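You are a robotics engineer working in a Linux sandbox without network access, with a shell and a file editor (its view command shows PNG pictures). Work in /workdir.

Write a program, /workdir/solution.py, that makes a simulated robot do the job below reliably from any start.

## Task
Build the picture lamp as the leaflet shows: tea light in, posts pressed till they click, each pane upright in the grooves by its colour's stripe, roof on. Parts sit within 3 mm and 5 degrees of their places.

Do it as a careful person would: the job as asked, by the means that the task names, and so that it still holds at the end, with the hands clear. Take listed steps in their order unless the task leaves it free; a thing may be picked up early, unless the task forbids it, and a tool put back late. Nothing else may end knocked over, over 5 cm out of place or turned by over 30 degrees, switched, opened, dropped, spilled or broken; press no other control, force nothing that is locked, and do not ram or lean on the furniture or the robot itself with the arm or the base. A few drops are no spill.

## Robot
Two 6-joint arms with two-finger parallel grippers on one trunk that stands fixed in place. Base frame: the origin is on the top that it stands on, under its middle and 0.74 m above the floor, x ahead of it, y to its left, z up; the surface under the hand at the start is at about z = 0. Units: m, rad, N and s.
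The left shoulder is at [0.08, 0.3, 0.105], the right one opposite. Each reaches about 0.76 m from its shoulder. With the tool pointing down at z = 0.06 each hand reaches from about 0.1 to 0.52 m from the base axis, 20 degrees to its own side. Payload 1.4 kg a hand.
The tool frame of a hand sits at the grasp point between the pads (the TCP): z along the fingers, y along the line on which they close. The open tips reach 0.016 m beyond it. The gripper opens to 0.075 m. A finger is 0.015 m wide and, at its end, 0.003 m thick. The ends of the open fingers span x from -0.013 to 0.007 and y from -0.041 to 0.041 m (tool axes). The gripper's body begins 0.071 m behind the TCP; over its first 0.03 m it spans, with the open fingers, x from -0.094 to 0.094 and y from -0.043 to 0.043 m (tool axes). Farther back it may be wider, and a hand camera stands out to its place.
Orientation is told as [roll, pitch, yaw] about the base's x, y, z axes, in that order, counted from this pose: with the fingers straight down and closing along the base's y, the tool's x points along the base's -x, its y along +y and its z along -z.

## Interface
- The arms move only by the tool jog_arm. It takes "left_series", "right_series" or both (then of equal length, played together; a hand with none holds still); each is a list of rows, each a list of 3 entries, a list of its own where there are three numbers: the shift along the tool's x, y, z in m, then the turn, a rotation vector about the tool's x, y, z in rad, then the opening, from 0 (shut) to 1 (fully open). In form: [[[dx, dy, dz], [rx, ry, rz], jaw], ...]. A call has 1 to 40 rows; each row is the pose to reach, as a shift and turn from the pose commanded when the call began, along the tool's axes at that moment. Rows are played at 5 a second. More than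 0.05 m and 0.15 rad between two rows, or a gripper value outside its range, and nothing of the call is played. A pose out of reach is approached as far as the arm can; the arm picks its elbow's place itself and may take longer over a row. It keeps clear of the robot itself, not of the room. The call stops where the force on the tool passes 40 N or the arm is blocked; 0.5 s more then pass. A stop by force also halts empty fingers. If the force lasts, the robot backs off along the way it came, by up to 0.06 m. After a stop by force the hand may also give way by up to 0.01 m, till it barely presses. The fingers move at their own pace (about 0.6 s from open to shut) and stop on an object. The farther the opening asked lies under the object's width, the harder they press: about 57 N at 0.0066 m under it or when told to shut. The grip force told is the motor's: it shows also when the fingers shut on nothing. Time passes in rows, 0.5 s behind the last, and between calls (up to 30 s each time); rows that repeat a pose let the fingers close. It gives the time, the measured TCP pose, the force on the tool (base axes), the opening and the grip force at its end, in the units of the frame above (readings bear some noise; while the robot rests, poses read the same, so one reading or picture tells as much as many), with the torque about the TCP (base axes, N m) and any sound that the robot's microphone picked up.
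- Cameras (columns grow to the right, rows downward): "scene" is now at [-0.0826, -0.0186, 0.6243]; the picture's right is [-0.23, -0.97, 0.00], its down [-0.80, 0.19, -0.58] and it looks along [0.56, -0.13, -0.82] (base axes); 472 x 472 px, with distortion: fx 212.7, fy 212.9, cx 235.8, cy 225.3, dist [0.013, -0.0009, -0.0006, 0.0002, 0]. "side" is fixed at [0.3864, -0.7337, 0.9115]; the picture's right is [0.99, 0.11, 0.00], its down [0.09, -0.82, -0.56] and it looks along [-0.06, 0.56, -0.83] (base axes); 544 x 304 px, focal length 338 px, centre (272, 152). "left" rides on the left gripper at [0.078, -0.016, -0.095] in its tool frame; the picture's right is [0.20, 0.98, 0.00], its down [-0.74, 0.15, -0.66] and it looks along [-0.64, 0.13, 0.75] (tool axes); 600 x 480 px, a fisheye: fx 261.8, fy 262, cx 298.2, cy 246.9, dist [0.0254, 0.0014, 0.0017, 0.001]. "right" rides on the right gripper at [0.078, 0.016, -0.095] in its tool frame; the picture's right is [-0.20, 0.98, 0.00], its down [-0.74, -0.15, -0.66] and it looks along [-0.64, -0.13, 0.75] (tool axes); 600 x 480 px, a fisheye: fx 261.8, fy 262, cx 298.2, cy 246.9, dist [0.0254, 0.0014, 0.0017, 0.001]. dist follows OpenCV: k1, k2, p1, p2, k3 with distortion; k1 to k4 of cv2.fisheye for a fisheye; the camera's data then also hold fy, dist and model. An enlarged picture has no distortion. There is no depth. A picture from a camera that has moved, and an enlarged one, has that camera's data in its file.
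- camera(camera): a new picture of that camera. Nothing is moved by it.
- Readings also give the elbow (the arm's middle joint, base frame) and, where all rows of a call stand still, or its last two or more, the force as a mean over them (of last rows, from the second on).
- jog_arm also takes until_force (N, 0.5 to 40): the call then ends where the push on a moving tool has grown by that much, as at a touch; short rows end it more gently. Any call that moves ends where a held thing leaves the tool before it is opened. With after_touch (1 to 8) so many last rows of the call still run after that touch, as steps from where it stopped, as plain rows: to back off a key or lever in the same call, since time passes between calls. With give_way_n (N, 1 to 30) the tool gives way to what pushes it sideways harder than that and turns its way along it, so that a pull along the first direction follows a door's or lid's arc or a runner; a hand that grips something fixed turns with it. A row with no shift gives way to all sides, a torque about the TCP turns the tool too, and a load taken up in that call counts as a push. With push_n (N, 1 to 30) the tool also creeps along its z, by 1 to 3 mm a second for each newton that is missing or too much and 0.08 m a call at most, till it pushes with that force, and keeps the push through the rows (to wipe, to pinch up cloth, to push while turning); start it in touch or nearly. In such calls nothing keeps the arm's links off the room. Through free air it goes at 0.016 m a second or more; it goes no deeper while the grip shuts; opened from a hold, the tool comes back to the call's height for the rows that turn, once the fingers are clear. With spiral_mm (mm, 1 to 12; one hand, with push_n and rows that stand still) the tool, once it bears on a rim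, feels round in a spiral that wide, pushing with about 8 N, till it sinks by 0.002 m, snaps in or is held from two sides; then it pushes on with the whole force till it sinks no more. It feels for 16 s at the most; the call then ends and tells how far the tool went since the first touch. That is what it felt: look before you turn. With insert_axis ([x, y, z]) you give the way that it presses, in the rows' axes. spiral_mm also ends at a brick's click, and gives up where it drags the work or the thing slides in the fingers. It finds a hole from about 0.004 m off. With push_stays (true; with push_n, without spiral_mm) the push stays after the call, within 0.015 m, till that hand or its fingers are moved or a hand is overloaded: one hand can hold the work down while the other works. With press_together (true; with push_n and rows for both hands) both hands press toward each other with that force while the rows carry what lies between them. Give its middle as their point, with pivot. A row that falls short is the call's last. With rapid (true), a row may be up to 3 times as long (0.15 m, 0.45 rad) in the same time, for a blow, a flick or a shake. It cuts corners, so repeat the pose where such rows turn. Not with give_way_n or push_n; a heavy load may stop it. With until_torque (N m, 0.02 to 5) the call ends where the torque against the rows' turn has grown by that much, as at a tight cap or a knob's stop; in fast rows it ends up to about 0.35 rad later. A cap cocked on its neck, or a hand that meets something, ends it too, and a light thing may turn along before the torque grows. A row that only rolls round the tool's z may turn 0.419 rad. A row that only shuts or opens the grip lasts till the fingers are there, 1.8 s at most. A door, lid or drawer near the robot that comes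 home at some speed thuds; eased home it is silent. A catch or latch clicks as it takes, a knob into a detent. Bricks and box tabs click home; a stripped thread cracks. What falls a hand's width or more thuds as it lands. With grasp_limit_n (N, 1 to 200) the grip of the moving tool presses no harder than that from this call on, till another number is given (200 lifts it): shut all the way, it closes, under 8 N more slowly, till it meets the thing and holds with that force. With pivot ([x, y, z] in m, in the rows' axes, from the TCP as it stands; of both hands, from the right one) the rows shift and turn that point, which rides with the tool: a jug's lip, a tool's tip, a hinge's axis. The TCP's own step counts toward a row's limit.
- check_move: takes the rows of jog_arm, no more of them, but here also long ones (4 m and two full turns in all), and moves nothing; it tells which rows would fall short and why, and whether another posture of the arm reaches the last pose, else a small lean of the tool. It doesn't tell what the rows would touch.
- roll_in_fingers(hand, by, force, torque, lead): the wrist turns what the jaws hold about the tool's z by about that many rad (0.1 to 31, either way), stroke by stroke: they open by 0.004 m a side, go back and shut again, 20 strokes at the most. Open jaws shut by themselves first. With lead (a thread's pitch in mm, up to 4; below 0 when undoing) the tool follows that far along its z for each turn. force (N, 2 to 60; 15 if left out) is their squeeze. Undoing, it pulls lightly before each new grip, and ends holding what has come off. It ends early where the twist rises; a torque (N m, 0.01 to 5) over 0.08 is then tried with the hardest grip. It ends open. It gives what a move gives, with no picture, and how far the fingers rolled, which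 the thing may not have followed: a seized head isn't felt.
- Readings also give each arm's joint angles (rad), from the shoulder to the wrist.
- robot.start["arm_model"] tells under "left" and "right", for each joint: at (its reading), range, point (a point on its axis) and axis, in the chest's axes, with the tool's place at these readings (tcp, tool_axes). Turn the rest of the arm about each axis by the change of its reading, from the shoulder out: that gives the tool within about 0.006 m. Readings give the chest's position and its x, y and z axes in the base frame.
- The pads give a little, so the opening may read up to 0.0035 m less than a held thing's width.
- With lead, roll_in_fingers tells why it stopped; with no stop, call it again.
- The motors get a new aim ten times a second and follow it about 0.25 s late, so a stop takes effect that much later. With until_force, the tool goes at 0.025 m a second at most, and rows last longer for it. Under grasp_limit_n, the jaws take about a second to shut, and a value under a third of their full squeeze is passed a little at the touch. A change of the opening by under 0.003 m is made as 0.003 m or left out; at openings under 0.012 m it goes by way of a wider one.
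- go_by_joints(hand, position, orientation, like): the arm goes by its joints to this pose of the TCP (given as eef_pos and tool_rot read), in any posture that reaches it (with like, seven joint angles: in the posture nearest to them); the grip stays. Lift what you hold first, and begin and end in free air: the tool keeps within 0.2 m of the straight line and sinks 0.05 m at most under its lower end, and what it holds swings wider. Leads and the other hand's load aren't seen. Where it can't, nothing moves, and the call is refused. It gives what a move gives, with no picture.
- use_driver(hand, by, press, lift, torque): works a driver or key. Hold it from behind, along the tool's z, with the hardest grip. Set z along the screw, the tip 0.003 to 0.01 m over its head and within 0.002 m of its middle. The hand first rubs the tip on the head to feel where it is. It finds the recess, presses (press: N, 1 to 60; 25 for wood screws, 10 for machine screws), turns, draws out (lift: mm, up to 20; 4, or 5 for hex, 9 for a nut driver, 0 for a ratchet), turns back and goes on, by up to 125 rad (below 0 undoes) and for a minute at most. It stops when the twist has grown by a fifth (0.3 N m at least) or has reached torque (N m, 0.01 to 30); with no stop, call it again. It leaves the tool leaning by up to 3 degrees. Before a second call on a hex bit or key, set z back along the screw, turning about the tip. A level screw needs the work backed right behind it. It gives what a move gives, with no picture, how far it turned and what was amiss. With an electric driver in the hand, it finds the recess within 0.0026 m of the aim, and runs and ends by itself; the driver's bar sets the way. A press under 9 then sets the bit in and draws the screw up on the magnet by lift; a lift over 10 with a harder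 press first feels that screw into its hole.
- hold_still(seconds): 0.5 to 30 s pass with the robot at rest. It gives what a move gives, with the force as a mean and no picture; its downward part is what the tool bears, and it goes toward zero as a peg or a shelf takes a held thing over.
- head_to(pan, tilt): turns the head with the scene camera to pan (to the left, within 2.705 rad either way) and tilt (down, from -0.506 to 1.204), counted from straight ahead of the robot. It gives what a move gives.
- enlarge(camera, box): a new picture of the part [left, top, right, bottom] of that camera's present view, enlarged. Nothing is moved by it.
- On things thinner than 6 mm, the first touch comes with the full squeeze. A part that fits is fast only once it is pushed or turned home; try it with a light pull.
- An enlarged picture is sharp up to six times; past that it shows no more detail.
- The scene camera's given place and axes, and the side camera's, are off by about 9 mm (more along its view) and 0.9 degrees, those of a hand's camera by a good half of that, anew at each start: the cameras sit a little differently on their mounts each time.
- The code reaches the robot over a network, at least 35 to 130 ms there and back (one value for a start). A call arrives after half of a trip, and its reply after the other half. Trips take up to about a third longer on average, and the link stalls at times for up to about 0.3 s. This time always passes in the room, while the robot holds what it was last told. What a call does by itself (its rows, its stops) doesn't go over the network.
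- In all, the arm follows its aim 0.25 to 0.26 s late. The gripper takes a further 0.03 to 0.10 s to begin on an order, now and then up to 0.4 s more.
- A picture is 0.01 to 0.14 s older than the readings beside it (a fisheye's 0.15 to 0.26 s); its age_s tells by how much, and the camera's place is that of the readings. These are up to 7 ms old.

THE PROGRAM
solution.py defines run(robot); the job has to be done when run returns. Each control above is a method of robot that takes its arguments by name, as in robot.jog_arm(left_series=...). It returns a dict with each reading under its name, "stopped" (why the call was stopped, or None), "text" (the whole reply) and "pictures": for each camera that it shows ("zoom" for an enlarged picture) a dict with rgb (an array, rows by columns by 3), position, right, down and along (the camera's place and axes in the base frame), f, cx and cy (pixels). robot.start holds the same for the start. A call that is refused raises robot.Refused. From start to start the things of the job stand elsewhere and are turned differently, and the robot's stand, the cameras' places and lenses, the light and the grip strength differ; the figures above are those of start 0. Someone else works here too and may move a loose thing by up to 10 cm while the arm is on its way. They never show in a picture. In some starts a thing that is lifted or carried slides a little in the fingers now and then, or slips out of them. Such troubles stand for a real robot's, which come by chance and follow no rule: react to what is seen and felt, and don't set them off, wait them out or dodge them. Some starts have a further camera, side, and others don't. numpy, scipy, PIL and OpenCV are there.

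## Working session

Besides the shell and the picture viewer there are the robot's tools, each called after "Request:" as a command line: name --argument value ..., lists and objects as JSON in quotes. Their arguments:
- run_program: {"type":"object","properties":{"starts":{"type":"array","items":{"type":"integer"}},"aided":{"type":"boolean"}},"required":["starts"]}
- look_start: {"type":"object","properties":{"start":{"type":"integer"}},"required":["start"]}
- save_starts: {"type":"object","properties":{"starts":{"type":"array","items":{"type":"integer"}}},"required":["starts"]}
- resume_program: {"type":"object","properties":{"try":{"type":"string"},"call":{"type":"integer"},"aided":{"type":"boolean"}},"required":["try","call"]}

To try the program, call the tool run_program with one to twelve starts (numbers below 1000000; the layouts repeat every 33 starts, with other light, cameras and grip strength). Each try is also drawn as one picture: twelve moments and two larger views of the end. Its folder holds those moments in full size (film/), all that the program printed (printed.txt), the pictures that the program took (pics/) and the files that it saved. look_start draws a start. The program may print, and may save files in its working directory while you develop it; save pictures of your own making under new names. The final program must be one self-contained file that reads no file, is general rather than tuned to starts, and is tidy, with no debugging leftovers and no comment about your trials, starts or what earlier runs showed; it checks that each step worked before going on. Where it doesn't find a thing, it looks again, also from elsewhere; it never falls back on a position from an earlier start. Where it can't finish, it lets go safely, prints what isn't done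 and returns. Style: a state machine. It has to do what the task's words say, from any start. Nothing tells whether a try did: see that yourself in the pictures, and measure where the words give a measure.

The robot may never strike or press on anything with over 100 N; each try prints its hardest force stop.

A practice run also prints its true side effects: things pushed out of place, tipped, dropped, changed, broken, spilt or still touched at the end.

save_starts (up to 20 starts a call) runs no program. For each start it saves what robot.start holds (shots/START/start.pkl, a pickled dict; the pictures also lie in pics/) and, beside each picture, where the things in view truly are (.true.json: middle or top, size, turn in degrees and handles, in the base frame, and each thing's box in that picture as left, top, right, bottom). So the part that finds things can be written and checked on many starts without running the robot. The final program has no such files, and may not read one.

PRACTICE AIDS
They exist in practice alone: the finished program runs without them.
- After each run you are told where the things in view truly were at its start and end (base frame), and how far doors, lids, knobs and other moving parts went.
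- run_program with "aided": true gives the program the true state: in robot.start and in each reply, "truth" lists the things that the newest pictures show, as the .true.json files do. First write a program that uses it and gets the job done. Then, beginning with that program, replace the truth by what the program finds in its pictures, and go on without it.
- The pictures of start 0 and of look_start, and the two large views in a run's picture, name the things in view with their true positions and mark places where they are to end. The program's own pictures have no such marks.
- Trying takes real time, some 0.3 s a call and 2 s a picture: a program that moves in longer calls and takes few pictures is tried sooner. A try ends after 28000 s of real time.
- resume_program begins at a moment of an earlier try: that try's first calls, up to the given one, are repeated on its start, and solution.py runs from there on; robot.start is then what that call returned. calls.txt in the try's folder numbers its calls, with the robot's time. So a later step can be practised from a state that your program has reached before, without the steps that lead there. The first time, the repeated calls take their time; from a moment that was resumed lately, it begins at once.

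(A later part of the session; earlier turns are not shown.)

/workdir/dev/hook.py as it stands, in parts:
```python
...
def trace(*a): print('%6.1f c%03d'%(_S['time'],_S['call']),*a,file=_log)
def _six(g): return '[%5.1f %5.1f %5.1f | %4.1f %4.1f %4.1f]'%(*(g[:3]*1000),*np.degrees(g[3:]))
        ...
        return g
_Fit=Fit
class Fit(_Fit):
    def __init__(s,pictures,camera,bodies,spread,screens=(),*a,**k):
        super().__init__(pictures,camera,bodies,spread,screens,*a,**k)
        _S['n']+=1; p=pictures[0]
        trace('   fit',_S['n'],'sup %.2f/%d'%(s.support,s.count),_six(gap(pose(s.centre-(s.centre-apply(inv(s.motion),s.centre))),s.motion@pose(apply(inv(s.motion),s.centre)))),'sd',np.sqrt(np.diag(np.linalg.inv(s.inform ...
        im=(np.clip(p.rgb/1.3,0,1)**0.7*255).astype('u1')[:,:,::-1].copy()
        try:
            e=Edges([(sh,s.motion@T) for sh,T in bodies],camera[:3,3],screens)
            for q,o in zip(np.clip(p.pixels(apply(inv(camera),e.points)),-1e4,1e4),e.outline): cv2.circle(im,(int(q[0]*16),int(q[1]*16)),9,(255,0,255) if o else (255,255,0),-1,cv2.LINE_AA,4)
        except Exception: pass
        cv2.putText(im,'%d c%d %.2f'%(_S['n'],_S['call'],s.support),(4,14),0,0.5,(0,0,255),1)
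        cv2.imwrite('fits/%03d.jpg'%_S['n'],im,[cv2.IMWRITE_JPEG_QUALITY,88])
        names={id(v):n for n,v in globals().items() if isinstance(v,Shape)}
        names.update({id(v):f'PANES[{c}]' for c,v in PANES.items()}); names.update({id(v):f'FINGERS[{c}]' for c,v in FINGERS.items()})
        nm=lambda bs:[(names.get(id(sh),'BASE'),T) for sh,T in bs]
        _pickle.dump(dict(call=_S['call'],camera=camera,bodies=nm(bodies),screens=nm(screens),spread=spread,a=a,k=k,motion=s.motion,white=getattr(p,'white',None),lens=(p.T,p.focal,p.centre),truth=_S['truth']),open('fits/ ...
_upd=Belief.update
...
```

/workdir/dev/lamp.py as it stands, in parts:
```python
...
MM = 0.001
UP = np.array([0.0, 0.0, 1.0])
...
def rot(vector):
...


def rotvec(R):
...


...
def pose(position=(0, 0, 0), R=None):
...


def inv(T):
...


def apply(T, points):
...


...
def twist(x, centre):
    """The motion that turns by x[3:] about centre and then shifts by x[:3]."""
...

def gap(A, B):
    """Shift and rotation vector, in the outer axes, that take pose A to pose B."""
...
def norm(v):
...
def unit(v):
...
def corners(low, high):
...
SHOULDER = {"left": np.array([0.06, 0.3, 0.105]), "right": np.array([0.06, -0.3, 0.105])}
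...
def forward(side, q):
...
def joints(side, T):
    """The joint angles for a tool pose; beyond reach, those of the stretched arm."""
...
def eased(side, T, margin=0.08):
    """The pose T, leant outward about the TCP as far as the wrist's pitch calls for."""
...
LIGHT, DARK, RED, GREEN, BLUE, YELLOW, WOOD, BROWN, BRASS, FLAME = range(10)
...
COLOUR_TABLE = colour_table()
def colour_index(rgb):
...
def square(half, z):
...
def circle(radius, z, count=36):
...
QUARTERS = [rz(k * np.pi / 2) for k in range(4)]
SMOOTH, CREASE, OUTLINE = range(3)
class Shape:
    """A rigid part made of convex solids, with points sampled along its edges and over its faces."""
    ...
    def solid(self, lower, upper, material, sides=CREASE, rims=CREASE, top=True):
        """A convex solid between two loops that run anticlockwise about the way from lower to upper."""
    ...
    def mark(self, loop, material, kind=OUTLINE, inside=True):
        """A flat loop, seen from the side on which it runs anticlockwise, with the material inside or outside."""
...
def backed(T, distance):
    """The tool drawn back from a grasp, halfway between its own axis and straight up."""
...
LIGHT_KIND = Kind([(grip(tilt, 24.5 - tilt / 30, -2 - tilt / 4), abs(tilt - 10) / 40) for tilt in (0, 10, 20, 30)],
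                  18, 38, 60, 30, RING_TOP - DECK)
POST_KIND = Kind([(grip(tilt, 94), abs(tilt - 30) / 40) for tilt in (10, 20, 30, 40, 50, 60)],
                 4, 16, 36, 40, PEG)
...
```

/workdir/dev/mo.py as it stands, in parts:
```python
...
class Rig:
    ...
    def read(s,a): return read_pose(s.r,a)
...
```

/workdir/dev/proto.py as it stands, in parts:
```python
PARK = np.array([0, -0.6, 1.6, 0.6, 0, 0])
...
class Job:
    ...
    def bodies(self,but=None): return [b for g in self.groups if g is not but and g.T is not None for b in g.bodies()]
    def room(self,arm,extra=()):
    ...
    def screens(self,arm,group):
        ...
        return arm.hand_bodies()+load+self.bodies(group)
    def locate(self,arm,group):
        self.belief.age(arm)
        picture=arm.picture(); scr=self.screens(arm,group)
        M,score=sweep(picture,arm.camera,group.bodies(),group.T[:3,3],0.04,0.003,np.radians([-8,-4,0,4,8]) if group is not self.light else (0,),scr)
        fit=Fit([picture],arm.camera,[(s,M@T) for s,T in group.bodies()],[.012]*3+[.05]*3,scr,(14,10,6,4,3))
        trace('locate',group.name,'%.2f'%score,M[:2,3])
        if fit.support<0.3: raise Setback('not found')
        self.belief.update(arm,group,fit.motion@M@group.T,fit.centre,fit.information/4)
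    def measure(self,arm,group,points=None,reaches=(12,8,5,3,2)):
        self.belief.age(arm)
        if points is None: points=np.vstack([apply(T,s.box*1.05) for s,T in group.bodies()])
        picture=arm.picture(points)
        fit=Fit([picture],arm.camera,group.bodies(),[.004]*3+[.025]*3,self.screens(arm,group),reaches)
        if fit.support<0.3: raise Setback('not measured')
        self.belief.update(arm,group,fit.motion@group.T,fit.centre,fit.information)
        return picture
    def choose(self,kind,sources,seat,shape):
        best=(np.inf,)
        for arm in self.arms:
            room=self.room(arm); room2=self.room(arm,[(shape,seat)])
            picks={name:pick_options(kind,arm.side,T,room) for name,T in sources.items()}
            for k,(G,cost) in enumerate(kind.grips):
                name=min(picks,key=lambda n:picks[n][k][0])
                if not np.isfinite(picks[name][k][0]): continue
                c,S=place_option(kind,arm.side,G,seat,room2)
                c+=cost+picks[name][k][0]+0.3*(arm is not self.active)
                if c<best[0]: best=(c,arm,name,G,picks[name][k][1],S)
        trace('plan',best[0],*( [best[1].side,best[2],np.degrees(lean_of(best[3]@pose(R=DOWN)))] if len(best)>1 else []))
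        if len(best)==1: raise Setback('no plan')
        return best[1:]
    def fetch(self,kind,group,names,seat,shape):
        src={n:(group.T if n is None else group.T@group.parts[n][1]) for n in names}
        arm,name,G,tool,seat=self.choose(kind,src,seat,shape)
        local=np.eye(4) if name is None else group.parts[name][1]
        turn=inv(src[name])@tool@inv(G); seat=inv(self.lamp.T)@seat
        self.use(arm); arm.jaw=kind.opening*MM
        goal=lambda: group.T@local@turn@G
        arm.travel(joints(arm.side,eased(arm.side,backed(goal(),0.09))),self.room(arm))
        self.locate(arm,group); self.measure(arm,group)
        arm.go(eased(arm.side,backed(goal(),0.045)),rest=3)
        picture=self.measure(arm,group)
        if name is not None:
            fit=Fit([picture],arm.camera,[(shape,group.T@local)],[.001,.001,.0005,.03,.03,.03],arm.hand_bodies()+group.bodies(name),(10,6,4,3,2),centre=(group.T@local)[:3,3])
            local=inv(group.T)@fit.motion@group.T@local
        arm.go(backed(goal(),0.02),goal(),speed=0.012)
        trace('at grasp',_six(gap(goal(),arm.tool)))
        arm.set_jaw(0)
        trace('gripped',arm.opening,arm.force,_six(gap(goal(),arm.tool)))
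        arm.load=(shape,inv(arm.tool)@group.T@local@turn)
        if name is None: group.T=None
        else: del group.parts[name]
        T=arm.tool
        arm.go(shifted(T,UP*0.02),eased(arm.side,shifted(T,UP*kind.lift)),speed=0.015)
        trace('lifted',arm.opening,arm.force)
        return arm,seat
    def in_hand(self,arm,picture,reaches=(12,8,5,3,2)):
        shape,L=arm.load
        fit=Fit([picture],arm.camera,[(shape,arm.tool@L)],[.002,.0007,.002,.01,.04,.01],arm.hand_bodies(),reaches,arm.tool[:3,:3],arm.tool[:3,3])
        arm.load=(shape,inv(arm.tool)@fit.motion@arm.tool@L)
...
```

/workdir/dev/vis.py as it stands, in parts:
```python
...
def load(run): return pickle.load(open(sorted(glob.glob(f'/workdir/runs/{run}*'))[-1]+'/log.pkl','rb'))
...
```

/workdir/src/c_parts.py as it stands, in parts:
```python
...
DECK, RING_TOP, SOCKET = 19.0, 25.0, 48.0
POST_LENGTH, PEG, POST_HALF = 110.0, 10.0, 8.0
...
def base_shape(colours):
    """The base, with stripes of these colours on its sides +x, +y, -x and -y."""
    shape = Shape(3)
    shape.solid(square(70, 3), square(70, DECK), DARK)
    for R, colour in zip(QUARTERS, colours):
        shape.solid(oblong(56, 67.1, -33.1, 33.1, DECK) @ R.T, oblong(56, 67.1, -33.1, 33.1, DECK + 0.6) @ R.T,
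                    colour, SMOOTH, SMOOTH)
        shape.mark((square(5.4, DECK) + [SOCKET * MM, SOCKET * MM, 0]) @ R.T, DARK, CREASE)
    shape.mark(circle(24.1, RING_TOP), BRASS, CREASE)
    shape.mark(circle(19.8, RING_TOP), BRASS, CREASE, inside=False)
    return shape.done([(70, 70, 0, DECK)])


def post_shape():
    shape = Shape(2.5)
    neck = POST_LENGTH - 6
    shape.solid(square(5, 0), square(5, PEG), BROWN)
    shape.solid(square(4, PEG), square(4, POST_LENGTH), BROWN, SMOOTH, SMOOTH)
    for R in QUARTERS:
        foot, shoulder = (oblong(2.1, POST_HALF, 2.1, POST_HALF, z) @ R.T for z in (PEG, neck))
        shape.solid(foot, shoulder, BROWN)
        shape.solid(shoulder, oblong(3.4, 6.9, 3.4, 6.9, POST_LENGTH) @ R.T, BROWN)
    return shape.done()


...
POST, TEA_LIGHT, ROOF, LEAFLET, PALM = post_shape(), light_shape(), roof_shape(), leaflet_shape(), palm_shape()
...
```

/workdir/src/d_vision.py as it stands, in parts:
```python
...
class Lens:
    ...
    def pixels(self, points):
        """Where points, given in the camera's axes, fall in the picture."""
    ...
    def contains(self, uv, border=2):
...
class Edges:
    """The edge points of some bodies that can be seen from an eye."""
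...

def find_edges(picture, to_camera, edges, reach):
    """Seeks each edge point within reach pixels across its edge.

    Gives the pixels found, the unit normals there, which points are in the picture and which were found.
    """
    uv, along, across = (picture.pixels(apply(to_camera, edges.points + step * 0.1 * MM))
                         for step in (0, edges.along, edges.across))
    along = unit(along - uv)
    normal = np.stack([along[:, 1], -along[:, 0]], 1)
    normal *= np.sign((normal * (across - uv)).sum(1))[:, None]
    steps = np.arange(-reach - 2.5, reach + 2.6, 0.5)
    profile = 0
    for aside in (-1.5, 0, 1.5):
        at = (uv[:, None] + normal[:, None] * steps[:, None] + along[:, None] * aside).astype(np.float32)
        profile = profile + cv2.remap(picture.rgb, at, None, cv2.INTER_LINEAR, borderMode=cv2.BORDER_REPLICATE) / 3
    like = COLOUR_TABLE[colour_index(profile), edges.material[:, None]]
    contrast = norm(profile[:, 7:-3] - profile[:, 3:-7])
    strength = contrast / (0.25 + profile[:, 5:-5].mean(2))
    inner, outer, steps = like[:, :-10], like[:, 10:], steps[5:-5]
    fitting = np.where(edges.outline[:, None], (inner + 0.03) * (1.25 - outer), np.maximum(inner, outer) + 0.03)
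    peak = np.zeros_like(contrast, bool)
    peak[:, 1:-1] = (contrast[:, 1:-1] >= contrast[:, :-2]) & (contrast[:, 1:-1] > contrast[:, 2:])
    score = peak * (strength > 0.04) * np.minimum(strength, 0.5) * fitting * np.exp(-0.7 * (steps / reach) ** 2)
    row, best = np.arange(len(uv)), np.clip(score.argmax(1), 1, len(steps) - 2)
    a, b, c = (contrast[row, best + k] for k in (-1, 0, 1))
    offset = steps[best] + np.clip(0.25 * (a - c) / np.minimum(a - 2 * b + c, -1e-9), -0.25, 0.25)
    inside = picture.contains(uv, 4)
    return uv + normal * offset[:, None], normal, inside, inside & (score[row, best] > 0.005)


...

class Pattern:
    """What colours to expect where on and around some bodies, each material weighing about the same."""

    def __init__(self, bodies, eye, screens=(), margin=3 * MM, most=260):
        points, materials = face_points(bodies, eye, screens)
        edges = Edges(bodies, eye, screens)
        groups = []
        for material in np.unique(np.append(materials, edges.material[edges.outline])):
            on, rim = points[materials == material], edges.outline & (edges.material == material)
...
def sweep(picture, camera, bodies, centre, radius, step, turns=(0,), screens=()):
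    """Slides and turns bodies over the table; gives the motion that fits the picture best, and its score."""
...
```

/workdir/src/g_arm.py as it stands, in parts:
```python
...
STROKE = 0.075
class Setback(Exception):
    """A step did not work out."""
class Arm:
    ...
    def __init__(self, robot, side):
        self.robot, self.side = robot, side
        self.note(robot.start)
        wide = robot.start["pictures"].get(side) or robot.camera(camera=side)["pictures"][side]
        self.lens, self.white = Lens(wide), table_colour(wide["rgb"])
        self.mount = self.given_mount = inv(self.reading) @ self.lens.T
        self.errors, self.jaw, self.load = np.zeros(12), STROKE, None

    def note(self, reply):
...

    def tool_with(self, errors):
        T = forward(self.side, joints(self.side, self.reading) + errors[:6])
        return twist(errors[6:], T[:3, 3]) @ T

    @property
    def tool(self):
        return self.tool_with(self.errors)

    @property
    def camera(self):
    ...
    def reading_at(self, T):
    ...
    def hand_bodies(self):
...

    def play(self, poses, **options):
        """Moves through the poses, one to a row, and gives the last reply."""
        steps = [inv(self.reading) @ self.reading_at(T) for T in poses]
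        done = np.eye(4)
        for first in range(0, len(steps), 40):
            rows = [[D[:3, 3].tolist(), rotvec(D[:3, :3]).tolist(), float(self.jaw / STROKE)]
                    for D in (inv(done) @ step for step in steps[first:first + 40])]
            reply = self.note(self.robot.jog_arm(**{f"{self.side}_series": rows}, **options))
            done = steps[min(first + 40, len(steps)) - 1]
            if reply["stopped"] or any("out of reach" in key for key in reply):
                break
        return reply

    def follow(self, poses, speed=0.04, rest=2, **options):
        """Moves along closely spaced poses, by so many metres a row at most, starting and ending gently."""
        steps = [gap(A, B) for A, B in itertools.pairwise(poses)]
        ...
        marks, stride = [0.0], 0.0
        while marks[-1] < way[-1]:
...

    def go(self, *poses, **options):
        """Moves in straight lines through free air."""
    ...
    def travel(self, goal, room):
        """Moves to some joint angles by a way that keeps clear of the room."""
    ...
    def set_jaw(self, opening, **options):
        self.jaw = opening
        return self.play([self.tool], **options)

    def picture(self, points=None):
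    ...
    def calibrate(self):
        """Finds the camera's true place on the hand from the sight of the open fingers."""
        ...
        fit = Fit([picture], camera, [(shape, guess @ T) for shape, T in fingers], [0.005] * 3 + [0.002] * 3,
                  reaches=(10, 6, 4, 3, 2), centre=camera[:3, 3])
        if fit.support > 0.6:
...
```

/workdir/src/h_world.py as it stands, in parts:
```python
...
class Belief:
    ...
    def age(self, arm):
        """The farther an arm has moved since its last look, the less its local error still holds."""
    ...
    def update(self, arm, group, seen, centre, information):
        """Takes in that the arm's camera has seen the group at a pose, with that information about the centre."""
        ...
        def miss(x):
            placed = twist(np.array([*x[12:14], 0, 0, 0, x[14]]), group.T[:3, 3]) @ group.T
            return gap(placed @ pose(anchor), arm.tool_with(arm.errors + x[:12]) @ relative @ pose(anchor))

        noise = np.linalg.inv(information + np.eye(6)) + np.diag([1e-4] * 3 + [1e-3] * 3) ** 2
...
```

```bash
cd /workdir && for s in 9 30; do head -4 runs/011_start$s/trace.txt; cat runs/011_start$s/o.txt; done
```

```text
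   0.0 c001    fit 1 sup 0.95/155 [ -0.0   0.4   2.4 |  0.1  0.0 -0.1] sd [0.4 1.  0.4] [0.99, 0.91]
   0.0 c001 calibrated True [ -0.8  -2.3   1.2 | -0.1 -0.0  0.1]
   4.6 c003    fit 2 sup 0.80/152 [  1.0  -0.2   0.2 | -0.0  0.0  0.0] sd [0.8 1.6 0.7] [0.79, 0.81]
   4.6 c003 calibrated True [ -9.3  -1.5   0.4 |  0.0 -0.0 -0.0]
[0, 0, 0]/1+2      1.00 read-cmd [  0.0   0.0   0.0 |  0.0 -0.0  0.0] true-read [ -0.1   0.0   0.0 | -0.0 -0.0 -0.0] dq [1 0 0 0 1 0]
[0, 0, 0]/1+2      1.00 read-cmd [  0.0   0.0   0.0 |  0.0 -0.0  0.0] true-read [ -0.1   0.0   0.0 | -0.0 -0.0 -0.0] dq [1 0 0 0 1 0]
[0, 0, -30]/3+2    0.98 read-cmd [ -1.5  -1.6  -1.4 | -0.5  0.4  0.0] true-read [ -0.3   0.8  -0.2 | -0.1  0.0  0.2] dq [ 3  4 -4  2  1 -1]
[0, 0, -6]/2+2     0.96 read-cmd [ -1.8  -1.8  -1.5 | -0.5  0.4  0.0] true-read [ -0.4   0.7  -0.1 | -0.1  0.0  0.2] dq [ 3  4 -4  2  1 -1]
[0, 0, -6]/2+2     0.96 read-cmd [ -2.9  -1.3  -1.7 | -0.5  0.3  0.2] true-read [  0.6   0.1  -0.2 | -0.2  0.0  0.1] dq [-1  5 -5  3  0 -3]
[0, 0, 3]/1+2      0.96 read-cmd [ -1.2   0.2  -1.5 | -0.1  0.1  0.2] true-read [  0.3   0.2  -0.1 | -0.2  0.0  0.1] dq [ 1  5 -5  3  1 -2]
[0, 0, -3]/1+2     0.95 read-cmd [ -1.7  -1.0  -0.8 | -0.4  0.3  0.1] true-read [ -0.1   0.4  -0.1 | -0.1  0.0  0.2] dq [ 2  4 -4  3  1 -2]
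[2, 0, 0]/1+2      0.97 read-cmd [ -2.8  -1.7  -1.5 | -0.5  0.3  0.0] true-read [ -0.8   0.9  -0.0 | -0.1  0.0  0.3] dq [ 4  4 -5  3  0 -2]
[2, 0, 0]/1+2      0.96 read-cmd [ -2.9  -1.8  -0.9 | -0.4  0.3  0.1] true-read [ -0.6   1.2  -0.1 | -0.1  0.0  0.3] dq [ 5  5 -5  2  1 -1]
[-2, 0, 0]/1+2     0.95 read-cmd [ -2.0  -1.2  -1.2 | -0.4  0.3  0.2] true-read [  0.3   0.4  -0.2 | -0.1  0.1  0.1] dq [ 0  5 -5  3  0 -2]
[-2, 0, 0]/1+2     0.96 read-cmd [ -1.4  -1.0  -2.1 | -0.4  0.3  0.4] true-read [  0.6  -0.1  -0.2 | -0.2  0.0  0.1] dq [-1  4 -4  3  0 -2]
[0, 2, 0]/1+2      0.96 read-cmd [ -3.0  -2.0  -2.1 | -0.5  0.4  0.6] true-read [  0.8   0.0  -0.2 | -0.1  0.0  0.0] dq [-1  4 -4  2  0 -2]
[0, 2, 0]/1+2      0.96 read-cmd [ -3.1  -1.5  -1.9 | -0.4  0.4  0.6] true-read [  0.6  -0.1   0.1 | -0.1  0.0  0.1] dq [-1  3 -4  3 -1 -3]
[0, -2, 0]/1+2     0.96 read-cmd [ -2.4  -0.1  -1.5 | -0.3  0.4  0.5] true-read [ -0.1   0.5  -0.3 | -0.2  0.1  0.2] dq [ 1  5 -4  3  0 -3]
[0, -2, 0]/1+2     0.95 read-cmd [ -1.9  -0.2  -1.4 | -0.2  0.3  0.2] true-read [ -0.7   1.3  -0.2 | -0.2  0.0  0.3] dq [ 5  6 -5  3  1 -2]
[1, 0, 0]/1+2      0.96 read-cmd [ -2.0  -0.5  -1.6 | -0.3  0.3  0.1] true-read [ -0.7   0.9  -0.1 | -0.1  0.0  0.3] dq [ 4  4 -4  2  0 -2]
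[0, 1, 0]/1+2      0.96 read-cmd [ -2.7  -1.5  -1.9 | -0.3  0.4  0.2] true-read [ -0.1   0.6  -0.2 | -0.1  0.0  0.2] dq [ 2  5 -4  2  0 -2]
[-1, 0, 0]/1+2     0.96 read-cmd [ -2.5  -1.1  -1.8 | -0.3  0.4  0.4] true-read [  0.6   0.2  -0.3 | -0.1  0.0  0.1] dq [-1  5 -4  2  0 -2]
[0, -1, 0]/1+2     0.96 read-cmd [ -2.1  -0.3  -1.4 | -0.3  0.3  0.3] true-read [  0.3   0.4  -0.3 | -0.1  0.0  0.1] dq [ 0  5 -4  2  0 -2]
[0, 0, -3]/1+2     0.95 read-cmd [ -2.2  -0.8  -1.7 | -0.3  0.4  0.3] true-read [ -0.0   0.5   0.0 | -0.1  0.0  0.2] dq [ 2  4 -5  3  0 -2]
[0, 0, -3]/1+2     0.95 read-cmd [ -2.3  -0.9  -0.9 | -0.4  0.4  0.3] true-read [  0.1   0.6  -0.1 | -0.2  0.1  0.2] dq [ 1  5 -5  3  0 -2]
[0, 0, -3]/1+2     0.95 read-cmd [ -2.8  -1.6  -1.4 | -0.4  0.4  0.3] true-read [  0.0   0.6  -0.2 | -0.1  0.0  0.2] dq [ 1  5 -5  2  0 -2]
[0, 0, -15]/3+2    0.96 read-cmd [ -2.9  -1.0  -1.0 | -0.4  0.4  0.3] true-read [  0.2   0.2  -0.4 | -0.2  0.1  0.2] dq [ 0  5 -4  2  0 -3]
[0, 0, -20]/3+2    0.99 read-cmd [ -2.4  -0.8  -0.7 | -0.3  0.3  0.2] true-read [  0.4   0.5  -0.2 | -0.1  0.1  0.2] dq [-1  7 -6  3 -2 -4]
[0, 0, -20]/3+2    0.98 read-cmd [ -2.4  -1.1   0.3 | -0.2  0.3  0.1] true-read [  0.3   0.6  -0.0 | -0.1  0.1  0.2] dq [ 0  6 -6  4 -2 -4]
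[0, 0, 20]/3+2     0.99 read-cmd [ -1.7   0.0  -2.2 | -0.2  0.2  0.2] true-read [  0.4   0.3  -0.6 | -0.2  0.1  0.1] dq [ 0  7 -5  2 -1 -3]
[0, 0, -20]/3+2    0.98 read-cmd [ -2.2  -1.1  -0.4 | -0.2  0.3  0.1] true-read [  0.3   0.6  -0.1 | -0.1  0.1  0.2] dq [ 0  6 -6  3 -2 -4]
   0.0 c001    fit 1 sup 0.85/165 [ -0.6   0.1   1.1 |  0.0 -0.0 -0.0] sd [0.8 1.3 0.7] [0.99, 0.71]
   0.0 c001 calibrated True [  9.0   1.3 -10.1 | -0.0  0.0  0.0]
   4.7 c003    fit 2 sup 0.90/145 [ -1.1  -0.3   0.7 |  0.1  0.0 -0.1] sd [0.4 1.1 0.5] [0.89, 0.9]
   4.7 c003 calibrated True [ -3.4  -5.7  10.3 | -0.1 -0.0  0.1]
[0, 0, 0]/1+2      1.00 read-cmd [  0.0   0.0   0.0 |  0.0  0.0  0.0] true-read [ -0.5  -0.3  -0.1 |  0.1 -0.3 -0.0] dq [-2 -8 10 -7 -3 -1]
[0, 0, 0]/1+2      1.00 read-cmd [  0.0   0.0   0.0 |  0.0  0.0  0.0] true-read [ -0.6  -0.3  -0.1 |  0.1 -0.3 -0.0] dq [-2 -9 11 -7 -3 -1]
[0, 0, -30]/3+2    1.00 read-cmd [ -2.1  -0.7  -1.0 | -0.1  0.5  0.0] true-read [ -1.1   0.5  -0.3 |  0.2 -0.2  0.1] dq [ -1 -10  13  -7  -5  -1]
[0, 0, -6]/2+2     1.00 read-cmd [ -3.3  -0.9  -1.2 | -0.0  0.6  0.0] true-read [ -1.1   0.6  -0.4 |  0.2 -0.2  0.1] dq [ 0 -8 11 -7 -3  0]
[0, 0, -6]/2+2     1.00 read-cmd [ -2.4  -0.5  -1.1 | -0.1  0.5  0.0] true-read [ -1.1   0.3  -0.5 |  0.2 -0.2  0.1] dq [-1 -9 12 -7 -4 -1]
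[0, 0, 3]/1+2      0.99 read-cmd [ -0.9  -0.6  -2.3 | -0.0  0.2  0.0] true-read [ -1.2   0.5  -0.4 |  0.2 -0.2  0.1] dq [ 0 -9 12 -7 -3 -1]
[0, 0, -3]/1+2     1.00 read-cmd [ -1.7  -0.7  -0.8 | -0.0  0.4  0.0] true-read [ -1.3   0.6  -0.3 |  0.2 -0.2  0.2] dq [  0 -10  13  -7  -4  -1]
[2, 0, 0]/1+2      1.00 read-cmd [ -2.8  -0.5  -1.5 | -0.0  0.5  0.0] true-read [ -1.6   0.4  -0.2 |  0.2 -0.2  0.1] dq [ -1 -11  13  -7  -4  -1]
[2, 0, 0]/1+2      1.00 read-cmd [ -3.5   0.0  -1.3 | -0.0  0.4  0.1] true-read [ -1.2  -0.0  -0.4 |  0.1 -0.2  0.1] dq [ -1 -10  14  -8  -3  -1]
[-2, 0, 0]/1+2     1.00 read-cmd [ -2.2   0.1  -1.5 | -0.1  0.4  0.1] true-read [ -1.1  -0.2  -0.5 |  0.2 -0.2  0.0] dq [-3 -9 12 -6 -4 -1]
[-2, 0, 0]/1+2     1.00 read-cmd [ -0.9  -0.2  -1.0 | -0.0  0.3  0.1] true-read [ -1.1   0.1  -0.4 |  0.2 -0.2  0.1] dq [-2 -9 12 -6 -4 -2]
[0, 2, 0]/1+2      1.00 read-cmd [ -1.8   0.0  -1.3 | -0.0  0.4  0.4] true-read [ -1.3  -0.1  -0.5 |  0.2 -0.2  0.0] dq [ -2 -10  14  -7  -4  -1]
[0, 2, 0]/1+2      1.00 read-cmd [ -2.2  -0.3  -1.9 |  0.0  0.4  0.6] true-read [ -0.8  -0.0  -0.2 |  0.2 -0.2  0.1] dq [-2 -8 10 -6 -4 -1]
[0, -2, 0]/1+2     1.00 read-cmd [ -1.6   0.6  -1.6 |  0.0  0.4  0.4] true-read [ -1.4   1.2  -0.5 |  0.2 -0.2  0.3] dq [ 1 -9 13 -7 -4 -1]
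[0, -2, 0]/1+2     1.00 read-cmd [ -1.6   0.6  -1.4 |  0.0  0.4  0.1] true-read [ -1.1   1.5  -0.6 |  0.2 -0.2  0.3] dq [ 2 -8 12 -7 -4 -1]
[1, 0, 0]/1+2      1.00 read-cmd [ -2.0  -0.0  -1.1 |  0.0  0.3  0.0] true-read [ -1.3   1.4  -0.5 |  0.2 -0.2  0.3] dq [ 2 -9 12 -7 -4 -1]
[0, 1, 0]/1+2      1.00 read-cmd [ -2.2  -0.4  -1.1 |  0.0  0.3  0.1] true-read [ -1.1   0.8  -0.5 |  0.2 -0.2  0.2] dq [ 0 -9 13 -8 -4 -1]
[-1, 0, 0]/1+2     1.00 read-cmd [ -1.9   0.3  -1.9 | -0.0  0.4  0.3] true-read [ -1.2   0.0  -0.4 |  0.2 -0.2  0.1] dq [ -2 -10  12  -7  -3  -1]
[0, -1, 0]/1+2     1.00 read-cmd [ -1.9   0.6  -2.0 | -0.0  0.4  0.1] true-read [ -1.3   0.7  -0.3 |  0.1 -0.2  0.2] dq [ 0 -9 12 -6 -3 -1]
[0, 0, -3]/1+2     1.00 read-cmd [ -3.0  -0.1  -1.9 | -0.0  0.6  0.1] true-read [ -1.4   1.4  -0.3 |  0.2 -0.2  0.3] dq [ 2 -8 11 -5 -3 -1]
[0, 0, -3]/1+2     1.00 read-cmd [ -2.5  -0.0  -1.7 | -0.0  0.6  0.1] true-read [ -1.5   1.4  -0.3 |  0.1 -0.1  0.3] dq [ 3 -8 10 -5 -3 -1]
[0, 0, -3]/1+2     1.00 read-cmd [ -2.4   0.0  -0.9 | -0.0  0.5  0.1] true-read [ -1.2   1.4  -0.4 |  0.1 -0.1  0.3] dq [ 2 -7 10 -5 -3 -1]
[0, 0, -15]/3+2    1.00 read-cmd [ -3.2   0.0  -1.4 | -0.0  0.6  0.2] true-read [ -1.3   1.2  -0.5 |  0.1 -0.1  0.2] dq [ 2 -7  9 -5 -3  0]
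[0, 0, -20]/3+2    1.00 read-cmd [ -2.6  -0.2  -0.8 | -0.0  0.4  0.1] true-read [ -1.9   1.4  -0.4 |  0.1 -0.1  0.3] dq [ 3 -8  9 -3 -2 -1]
[0, 0, -20]/3+2    0.92 read-cmd [ -2.4  -0.3   0.1 | -0.0  0.3  0.1] true-read [ -2.5   1.4  -0.3 |  0.0 -0.0  0.3] dq [ 4 -9 10 -2 -1 -1]
[0, 0, 20]/3+2     0.98 read-cmd [ -0.5  -0.2  -2.3 |  0.0  0.1  0.1] true-read [ -2.1   1.4  -0.9 |  0.1  0.0  0.3] dq [ 4 -6 10 -3 -2  0]
[0, 0, -20]/3+2    0.92 read-cmd [ -1.9   0.3   0.1 |  0.0  0.3  0.1] true-read [ -2.3   0.9  -0.5 |  0.1 -0.0  0.3] dq [ 2 -8 10 -2 -2 -2]
```

```bash
cd /workdir
python3 - <<'E'
import cv2,numpy as np
a=cv2.imread('runs/009_start32/pics/049_zoom.png').astype(float)
a=np.clip(a/60,0,1)**0.8*255
b=cv2.imread('runs/009_start32/pics/033_zoom.png').astype(float); b=np.clip(b/140,0,1)**0.7*255
cv2.imwrite('out/a.png',np.hstack([cv2.resize(a[150:500,150:500],(800,800),interpolation=cv2.INTER_CUBIC),cv2.resize(b,(800,800),interpolation=cv2.INTER_CUBIC)]).astype('u1'))
E
```

```text
(no output)
```

View /workdir/out/a.png

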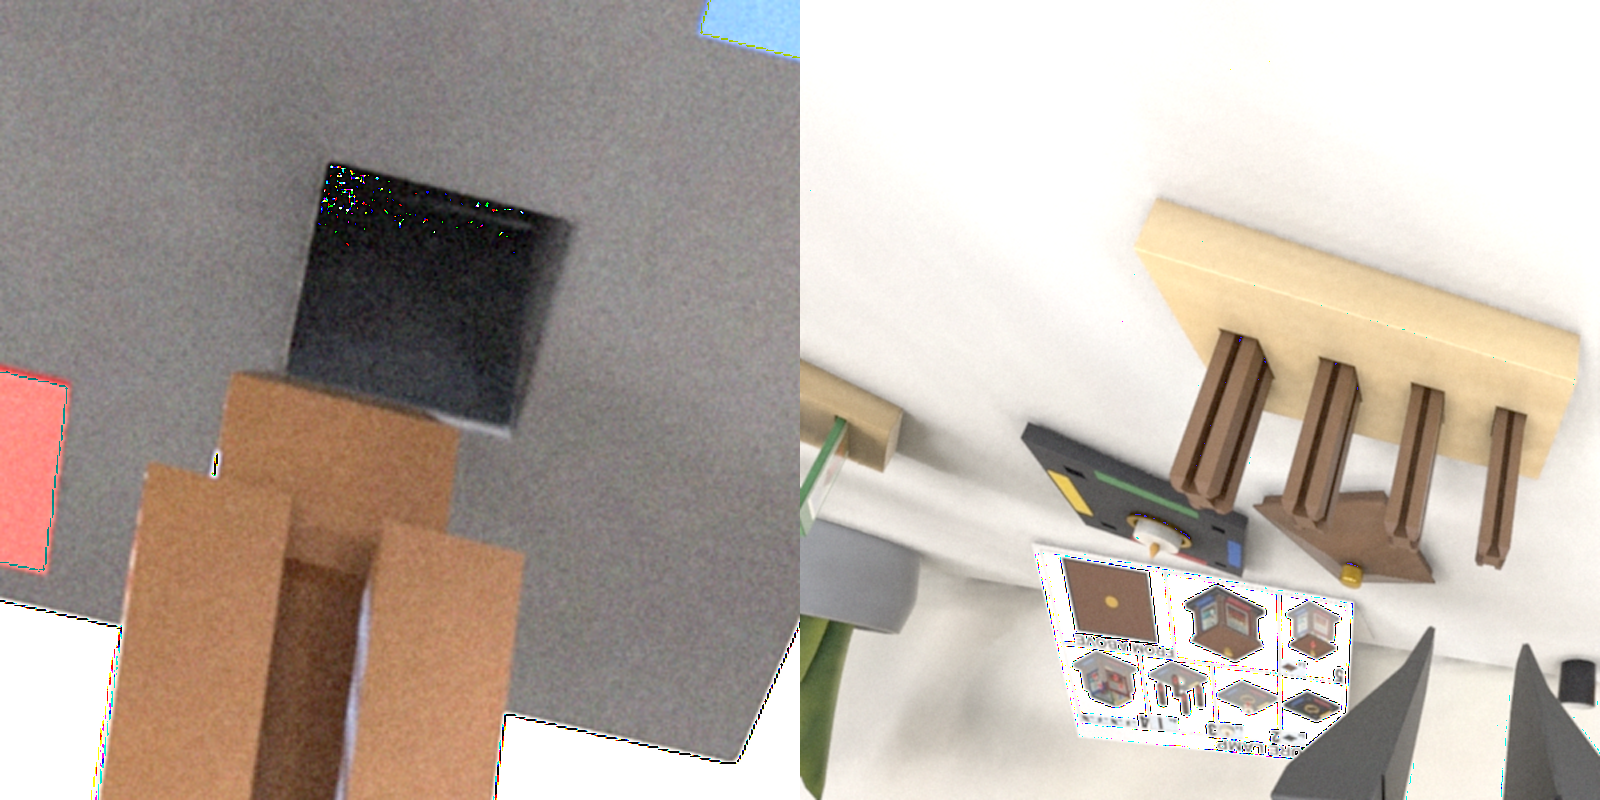

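```bash
cd /workdir
python3 - <<'E'
s=open('src/d_vision.py').read()
a=s.index('def find_edges'); b=s.index('class Pattern')
s=s[:a]+'''class Sighting:
    """Where some edge points are found in a picture, sought within reach metres across their edges."""

    def __init__(self, picture, to_camera, edges, reach):
        uv, along, across = (picture.pixels(apply(to_camera, edges.points + step * 0.1 * MM))
                             for step in (0, edges.along, edges.across))
        self.picture, self.inside = picture, picture.contains(uv, 4)
        self.scale = np.median(norm(across - uv)[self.inside]) / (0.1 * MM) if self.inside.any() else 1.0
        self.reach = np.clip(np.ceil(reach * self.scale), 2, 32)
        along = unit(along - uv)
        self.normal = np.stack([along[:, 1], -along[:, 0]], 1)
        self.normal *= np.sign((self.normal * (across - uv)).sum(1))[:, None]
        steps = np.arange(-self.reach - 2.5, self.reach + 2.6, 0.5)
        line = (uv[:, None] + self.normal[:, None] * steps[:, None]).astype(np.float32)
        profile = sum(cv2.remap(picture.rgb, line + np.float32(along[:, None] * aside), None, cv2.INTER_LINEAR,
                                borderMode=cv2.BORDER_REPLICATE) for aside in (-1.5, 0, 1.5)) / 3
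        like = COLOUR_TABLE[colour_index(profile), edges.material[:, None]]
        contrast = norm(profile[:, 7:-3] - profile[:, 3:-7])
        strength = contrast / (0.25 + profile[:, 5:-5].mean(2))
        inner, outer, steps = like[:, :-10], like[:, 10:], steps[5:-5]
        fitting = np.where(edges.outline[:, None], (inner + 0.03) * (1.25 - outer), np.maximum(inner, outer) + 0.03)
        peak = np.zeros_like(contrast, bool)
        peak[:, 1:-1] = (contrast[:, 1:-1] >= contrast[:, :-2]) & (contrast[:, 1:-1] > contrast[:, 2:])
        score = peak * (strength > 0.04) * np.minimum(strength, 0.5) * fitting * np.exp(-0.7 * (steps / self.reach) ** 2)
        row, best = np.arange(len(uv)), np.clip(score.argmax(1), 1, len(steps) - 2)
        a, b, c = (contrast[row, best + k] for k in (-1, 0, 1))
        offset = steps[best] + np.clip(0.25 * (a - c) / np.minimum(a - 2 * b + c, -1e-9), -0.25, 0.25)
        self.uv, self.found = uv + self.normal * offset[:, None], self.inside & (score[row, best] > 0.005)
        self.blur = max(0.45, 0.1 * MM * self.scale)

    def misses(self, points):
        """How many pixels the points, given in the camera's axes, lie off the edges that were found."""
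        return ((self.picture.pixels(points) - self.uv) * self.normal).sum(1) * self.inside


COARSE, FINE = (10, 6, 4, 2.5, 1.5, 1), (4, 2.5, 1.5, 1, 0.6, 0.4)


class Fit:
    """Fits bodies that move as one to pictures taken from one place.

    spread: how far the bodies may be expected to be off, as shifts along and turns about the given axes;
    reaches: how many mm from the model each round seeks the edges.
    Results: motion (takes the bodies to where they are seen), centre and information (of a twist about
    that centre), support (the share of the outline that was found; also per body, as shares and counts).
    """

    def __init__(self, pictures, camera, bodies, spread, screens=(), reaches=FINE, axes=np.eye(3), centre=None):
        self.motion, self.information = np.eye(4), np.zeros((6, 6))
        self.support, self.count = 0.0, 0
        self.shares, self.counts = np.zeros(len(bodies)), np.zeros(len(bodies))
        if centre is None:
            centre = np.mean([apply(T, shape.box).mean(0) for shape, T in bodies], 0)
        prior = np.kron(np.eye(2), axes).T / np.asarray(spread, float)[:, None]
        x, back = np.zeros(6), inv(camera)
        self.centre = centre
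        for reach in reaches:
            start = twist(x, centre)
            edges = Edges([(shape, start @ T) for shape, T in bodies], camera[:3, 3], screens)
            if len(edges.points) < 8:
                return
            sightings = [Sighting(picture, back, edges, reach * MM) for picture in pictures]
            points = apply(inv(start), edges.points)

            def misses(x):
                seen = apply(back @ twist(x, centre), points)
                return np.concatenate([sighting.misses(seen) for sighting in sightings])

            found = np.concatenate([sighting.found for sighting in sightings])
            span, blur = np.repeat([(sighting.reach, sighting.blur) for sighting in sightings], len(points), 0).T
            J = np.stack([misses(x + step) - misses(x) for step in np.eye(6) * 1e-5], 1) / 1e-5
            for share in np.geomspace(1 / 2, 1 / 6, 5):
                miss, scale = misses(x), np.maximum(span * share, blur)
                weight = found / (1 + (miss / scale) ** 2) ** 2 / (2 * scale) ** 2
                self.information = J.T @ (J * weight[:, None])
                x = x - np.linalg.solve(self.information + prior.T @ prior,
                                        J.T @ (weight * miss) + prior.T @ prior @ x)
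        self.motion, self.centre = twist(x, centre), centre + x[:3]
        body = np.tile(edges.body, len(pictures))
        judged = np.concatenate([sighting.inside & edges.outline for sighting in sightings])
        hits = judged & found & (np.abs(misses(x)) < 2.5 * blur)
        self.counts = np.bincount(body[judged], minlength=len(bodies))
        self.shares = np.bincount(body[hits], minlength=len(bodies)) / np.maximum(self.counts, 1)
        self.count, self.support = int(judged.sum()), hits.sum() / max(judged.sum(), 1)


'''+s[b:]
open('src/d_vision.py','w').write(s)

s=open('src/g_arm.py').read()
s=s.replace("reaches=(10, 6, 4, 3, 2), centre=camera[:3, 3])","centre=camera[:3, 3])")
a=s.index('    def play('); b=s.index('    def follow(')
s=s[:a]+'''    def play(self, poses, touching=False, **options):
        """Moves through the poses, one to a row, and gives the last reply.

        Rows count from where the hand is read, or, if it touches something, from where it was last sent.
        """
        if not touching:
            self.command = self.reading
        for first in range(0, len(poses), 40):
            aims = [self.reading_at(T) for T in poses[first:first + 40]]
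            rows = [[D[:3, 3].tolist(), rotvec(D[:3, :3]).tolist(), float(self.jaw / STROKE)]
                    for D in (inv(self.command) @ aim for aim in aims)]
            reply = self.note(self.robot.jog_arm(**{f"{self.side}_series": rows}, **options))
            if reply["stopped"] or any("out of reach" in key for key in reply):
                self.command = self.reading
                break
            self.command = aims[-1]
        return reply

'''+s[b:]
s=s.replace('''        self.errors, self.jaw, self.load = np.zeros(12), STROKE, None
''','''        self.errors, self.jaw, self.load, self.command = np.zeros(12), STROKE, None, self.reading
''')
s=s.replace('''    def tool_with(self, errors):
        T = forward(self.side, joints(self.side, self.reading) + errors[:6])
        return twist(errors[6:], T[:3, 3]) @ T

    @property
    def tool(self):
        return self.tool_with(self.errors)
''','''    def true_pose(self, reading, errors):
        T = forward(self.side, joints(self.side, reading) + errors[:6])
        return twist(errors[6:], T[:3, 3]) @ T

    @property
    def tool(self):
        return self.true_pose(self.reading, self.errors)

    @property
    def aim(self):
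        return self.true_pose(self.command, self.errors)

    @property
    def held(self):
        """The load as a body."""
        return self.load[0], self.tool @ self.load[1]
''')
s=s.replace('''        self.jaw = opening
        return self.play([self.tool], **options)
''','''        self.jaw = opening
        return self.play([self.aim], touching=True, **options)
''')
open('src/g_arm.py','w').write(s)
s=open('src/h_world.py').read()
s=s.replace("arm.tool_with(arm.errors + x[:12]) @ relative @ pose(anchor))","\n                       arm.true_pose(arm.reading, arm.errors + x[:12]) @ relative @ pose(anchor))").replace("pose(anchor), \n","pose(anchor),\n")
open('src/h_world.py','w').write(s)
s=open('src/c_parts.py').read()
s=s.replace('''        shape.mark((square(5.4''','''        shape.pitch = 1.2 * MM
        shape.mark((square(5.4''').replace('''DARK, CREASE)
    shape.mark(circle(24.1''','''DARK, CREASE)
        shape.pitch = 3 * MM
    shape.mark(circle(24.1''')
s=s.replace('''    shape = Shape(2.5)
    neck = POST_LENGTH - 6
    shape.solid(square(5, 0), square(5, PEG), BROWN)
''','''    shape = Shape(1.2)
    neck = POST_LENGTH - 6
    shape.solid(square(5, 0), square(5, PEG), BROWN)
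    shape.pitch = 2 * MM
''')
open('src/c_parts.py','w').write(s)

s=open('dev/hook.py').read()
a=s.index("        im=(np.clip(p.rgb"); b=s.index("        names={id(v)")
s=s[:a]+'''        ims=[]
        for p in pictures:
            im=(np.clip(p.rgb/1.3,0,1)**0.6*255).astype('u1')[:,:,::-1].copy()
            e=Edges([(sh,s.motion@T) for sh,T in bodies],camera[:3,3],screens)
            for q,o in zip(np.clip(p.pixels(apply(inv(camera),e.points)),-1e4,1e4),e.outline): cv2.circle(im,(int(q[0]*16),int(q[1]*16)),9 if p.model is None else 3,(255,0,255) if o else (255,255,0),-1,cv2.LINE_AA,4)
            cv2.putText(im,'%d c%d %.2f'%(_S['n'],_S['call'],s.support),(4,14),0,0.5,(0,0,255),1)
            ims.append(np.pad(im,((0,600-len(im)),(0,0),(0,0))))
        cv2.imwrite('fits/%03d.jpg'%_S['n'],np.hstack(ims),[cv2.IMWRITE_JPEG_QUALITY,85])
'''+s[b:]
s=s.replace("white=getattr(p,'white',None),lens=(p.T,p.focal,p.centre),","pics=[p.number for p in pictures],")
s=s.replace("_Fit=Fit\n","""_Picture=Picture; _os.makedirs('raw',exist_ok=True)
class Picture(_Picture):
    def __init__(s,data,white):
        super().__init__(data,white); _S['pic']+=1; s.number=_S['pic']
        _pickle.dump(({**data,'rgb':cv2.imencode('.jpg',data['rgb'][:,:,::-1],[cv2.IMWRITE_JPEG_QUALITY,97,cv2.IMWRITE_JPEG_SAMPLING_FACTOR,cv2.IMWRITE_JPEG_SAMPLING_FACTOR_444])[1]},white),open('raw/%03d.pkl'%s.number,'wb'))
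_Fit=Fit
""")
s=s.replace("_six(gap(pose(s.centre-(s.centre-apply(inv(s.motion),s.centre))),s.motion@pose(apply(inv(s.motion),s.centre))))","_six(gap(pose(apply(inv(s.motion),s.centre)),s.motion@pose(apply(inv(s.motion),s.centre))))")
open('dev/hook.py','w').write(s)

s=open('dev/proto.py').read()
a=s.index('    def locate('); b=s.index('    def choose(')
s=s[:a]+'''    def locate(self,arm,group):
        self.belief.age(arm)
        picture=arm.picture(); scr=self.screens(arm,group)
        M,score=sweep(picture,arm.camera,group.bodies(),group.T[:3,3],0.04,0.003,np.radians([-8,-4,0,4,8]) if group is not self.light else (0,),scr)
        fit=Fit([picture],arm.camera,[(s,M@T) for s,T in group.bodies()],[.012]*3+[.05]*3,scr,COARSE)
        if fit.support<0.3: raise Setback('not found')
        self.belief.update(arm,group,fit.motion@M@group.T,fit.centre,fit.information/4)
        return [picture]
    def measure(self,arm,group,*spots):
        self.belief.age(arm)
        pictures=[arm.picture()]+[arm.picture(spot) for spot in spots]
        fit=Fit(pictures,arm.camera,group.bodies(),[.004]*3+[.025]*3,self.screens(arm,group))
        if fit.support<0.3: raise Setback('not measured')
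        self.belief.update(arm,group,fit.motion@group.T,fit.centre,fit.information)
        return pictures
'''+s[b:]
a=s.index('        self.locate(arm,group); self.measure'); b=s.index('        trace(\'at grasp\'')
s=s[:a]+'''        self.locate(arm,group)
        arm.go(eased(arm.side,backed(goal(),0.04)),rest=2)
        pictures=self.measure(arm,group,apply(group.T@local,shape.box*1.1))
        if name is not None:
            fit=Fit(pictures,arm.camera,[(shape,group.T@local)],[.001,.001,.0005,.03,.03,.03],arm.hand_bodies()+group.bodies(name),centre=(group.T@local)[:3,3])
            local=inv(group.T)@fit.motion@group.T@local
        arm.go(backed(goal(),0.02),goal(),speed=0.012)
        if norm(gap(goal(),arm.tool)[:3])>0.001: trace('redo',_six(gap(goal(),arm.tool))); arm.go(goal(),rest=1)
'''+s[b:]
s=s.replace("arm.set_jaw(0)\n","arm.set_jaw(0,grasp_limit_n=5 if kind is LIGHT_KIND else 200)\n")
a=s.index('    def in_hand(')
s=s[:a]+'''    def in_hand(self,arm,pictures,spread=(.002,.001,.002,.015,.04,.015)):
        fit=Fit(pictures,arm.camera,[arm.held],spread,arm.hand_bodies()+self.lamp.bodies(),FINE,arm.tool[:3,:3],arm.tool[:3,3])
        arm.load=(arm.load[0],inv(arm.tool)@fit.motion@arm.held[1])
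    def watch(self,arm,seat,spot,tag):
        self.in_hand(arm,self.measure(arm,self.lamp,apply(arm.held[1],spot)))
        g=gap(seat,inv(self.lamp.T)@arm.held[1]); R=seat[:3,:3].T
        trace(tag,_six(np.append(R@g[:3],R@g[3:])),'F',arm.force,'lag',_six(gap(arm.reading,arm.command)))
    def put(self,arm,kind,seat,u,half,tilt,inset,dip,deep,spot):
        u=unit(np.array(u,float))
        def at(h,s=0,a=0):
            P=pose(u*(half+s)*MM+UP*h*MM,rot(np.cross(UP,u)*a))@pose(-u*half*MM)
            return self.lamp.T@seat@P@inv(arm.load[1])
        top=kind.entry/MM
        arm.travel(joints(arm.side,eased(arm.side,at(top+45,-inset,tilt))),self.room(arm))
        self.in_hand(arm,self.locate(arm,self.lamp))
        for h in (10,5,2):
            arm.go(at(top+h,-inset,tilt),speed=0.015,rest=2)
            self.watch(arm,seat,spot,'hover %d'%h)
            trace('   err',_six(gap(at(top+h,-inset,tilt)@arm.load[1],arm.held[1])))
        path=[at(top,-inset,tilt),at(top-dip,-inset,tilt),at(top-dip,-inset,tilt)]
        arm.play(path); self.watch(arm,seat,spot,'dipped')
        arm.play([at(top-dip-k*.4,-inset+(inset+1.8)*k/5,tilt) for k in range(1,6)]+[at(top-dip-2,1.8,tilt)],touching=True); self.watch(arm,seat,spot,'slid')
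        arm.play([at(top-dip-2-(deep-dip-2)*k/6,1.8*(1-k/6),tilt*(1-k/6)) for k in range(1,7)],touching=True); self.watch(arm,seat,spot,'straight')
        return at
    def let_go(self,arm,kind,name,seat):
        shape=arm.load[0]
        arm.load=None; arm.set_jaw(kind.opening*MM,grasp_limit_n=200)
        arm.go(eased(arm.side,backed(arm.tool,0.03)),eased(arm.side,backed(arm.tool,0.06)),speed=0.02,rest=2)
        pictures=self.measure(arm,self.lamp,apply(self.lamp.T@seat,shape.box*1.1))
        self.lamp.parts[name]=(shape,seat)
        fit=Fit(pictures,arm.camera,[(shape,self.lamp.T@seat)],[.003]*3+[.04]*3,arm.hand_bodies()+self.lamp.bodies(name),COARSE+(.6,))
        trace('truth',[(t['name'],t['centre'],t['yaw'],t['tilt'],t['foot_top_z']) for t in _S['truth'] or [] if norm(np.array(t['centre'][:2])-self.lamp.T[:2,3])<0.1])
    def begin(self):
        for arm in self.arms:
            trace('calibrated',arm.calibrate(),_six(gap(arm.given_mount,arm.mount)))
            q=arm.posture
            way=[q,np.array([q[0],-0.25,1.75,1.45,0,0]),np.array([q[0]*.5,-0.6,1.75,1.1,0,0]),PARK]
            arm.go(*(forward(arm.side,a+(b-a)*t) for a,b in itertools.pairwise(way) for t in np.linspace(0,1,11)[1:]),rest=0)
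'''
open('dev/proto.py','w').write(s)
E
cat > dev/exp1.py <<'E'
def run(robot):
    job=Job(robot); job.begin()
    arm,seat=job.fetch(LIGHT_KIND,job.light,[None],job.lamp.T@pose([0,0,DECK*MM]),TEA_LIGHT)
    u=arm.load[1][:3,:3].T@[1,0,0]*[1,1,0]
    at=job.put(arm,LIGHT_KIND,seat,u,19,0.07,1.5,1.5,6,corners([-.028,-.028,-.005],[.028,.028,.03]))
    job.let_go(arm,LIGHT_KIND,'light',seat)
    holes=[pose(R@np.array([SOCKET,SOCKET,DECK-PEG])*MM) for R in QUARTERS]
    for k in sorted(range(4),key=lambda k:-norm((job.lamp.T@holes[k])[:3,3]-SHOULDER['left']))[:2]:
        arm,seat=job.fetch(POST_KIND,job.posts,list(job.posts.parts),job.lamp.T@holes[k],POST)
        u=arm.load[1][:3,:3].T@[1,0,0]; u=np.array([np.sign(u[0])*(abs(u[0])>.3),np.sign(u[1])*(abs(u[1])>.3),0]); u=u+np.cross(UP,u)
        spot=corners([-.018,-.018,-.01],[.018,.018,.03])
        at=job.put(arm,POST_KIND,seat,u,7.07,0.12,2.2,1.8,6,spot)
        for h in (2,0,-2,-4,-7,-10,-14,-18,-23):
            r=arm.play([at(h)]*3,touching=True); job.watch(arm,seat,spot,'press %d'%h)
            if r['stopped'] or 'click' in r['text'] or arm.force[2]>32: trace(r['text'][-300:]); break
        arm.play([at(0)]*3,touching=True); job.watch(arm,seat,spot,'eased')
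        job.let_go(arm,POST_KIND,k,seat)
E
python3 dev/build.py dev/proto.py dev/exp1.py dev/hook.py
```

```text
(no output)
```

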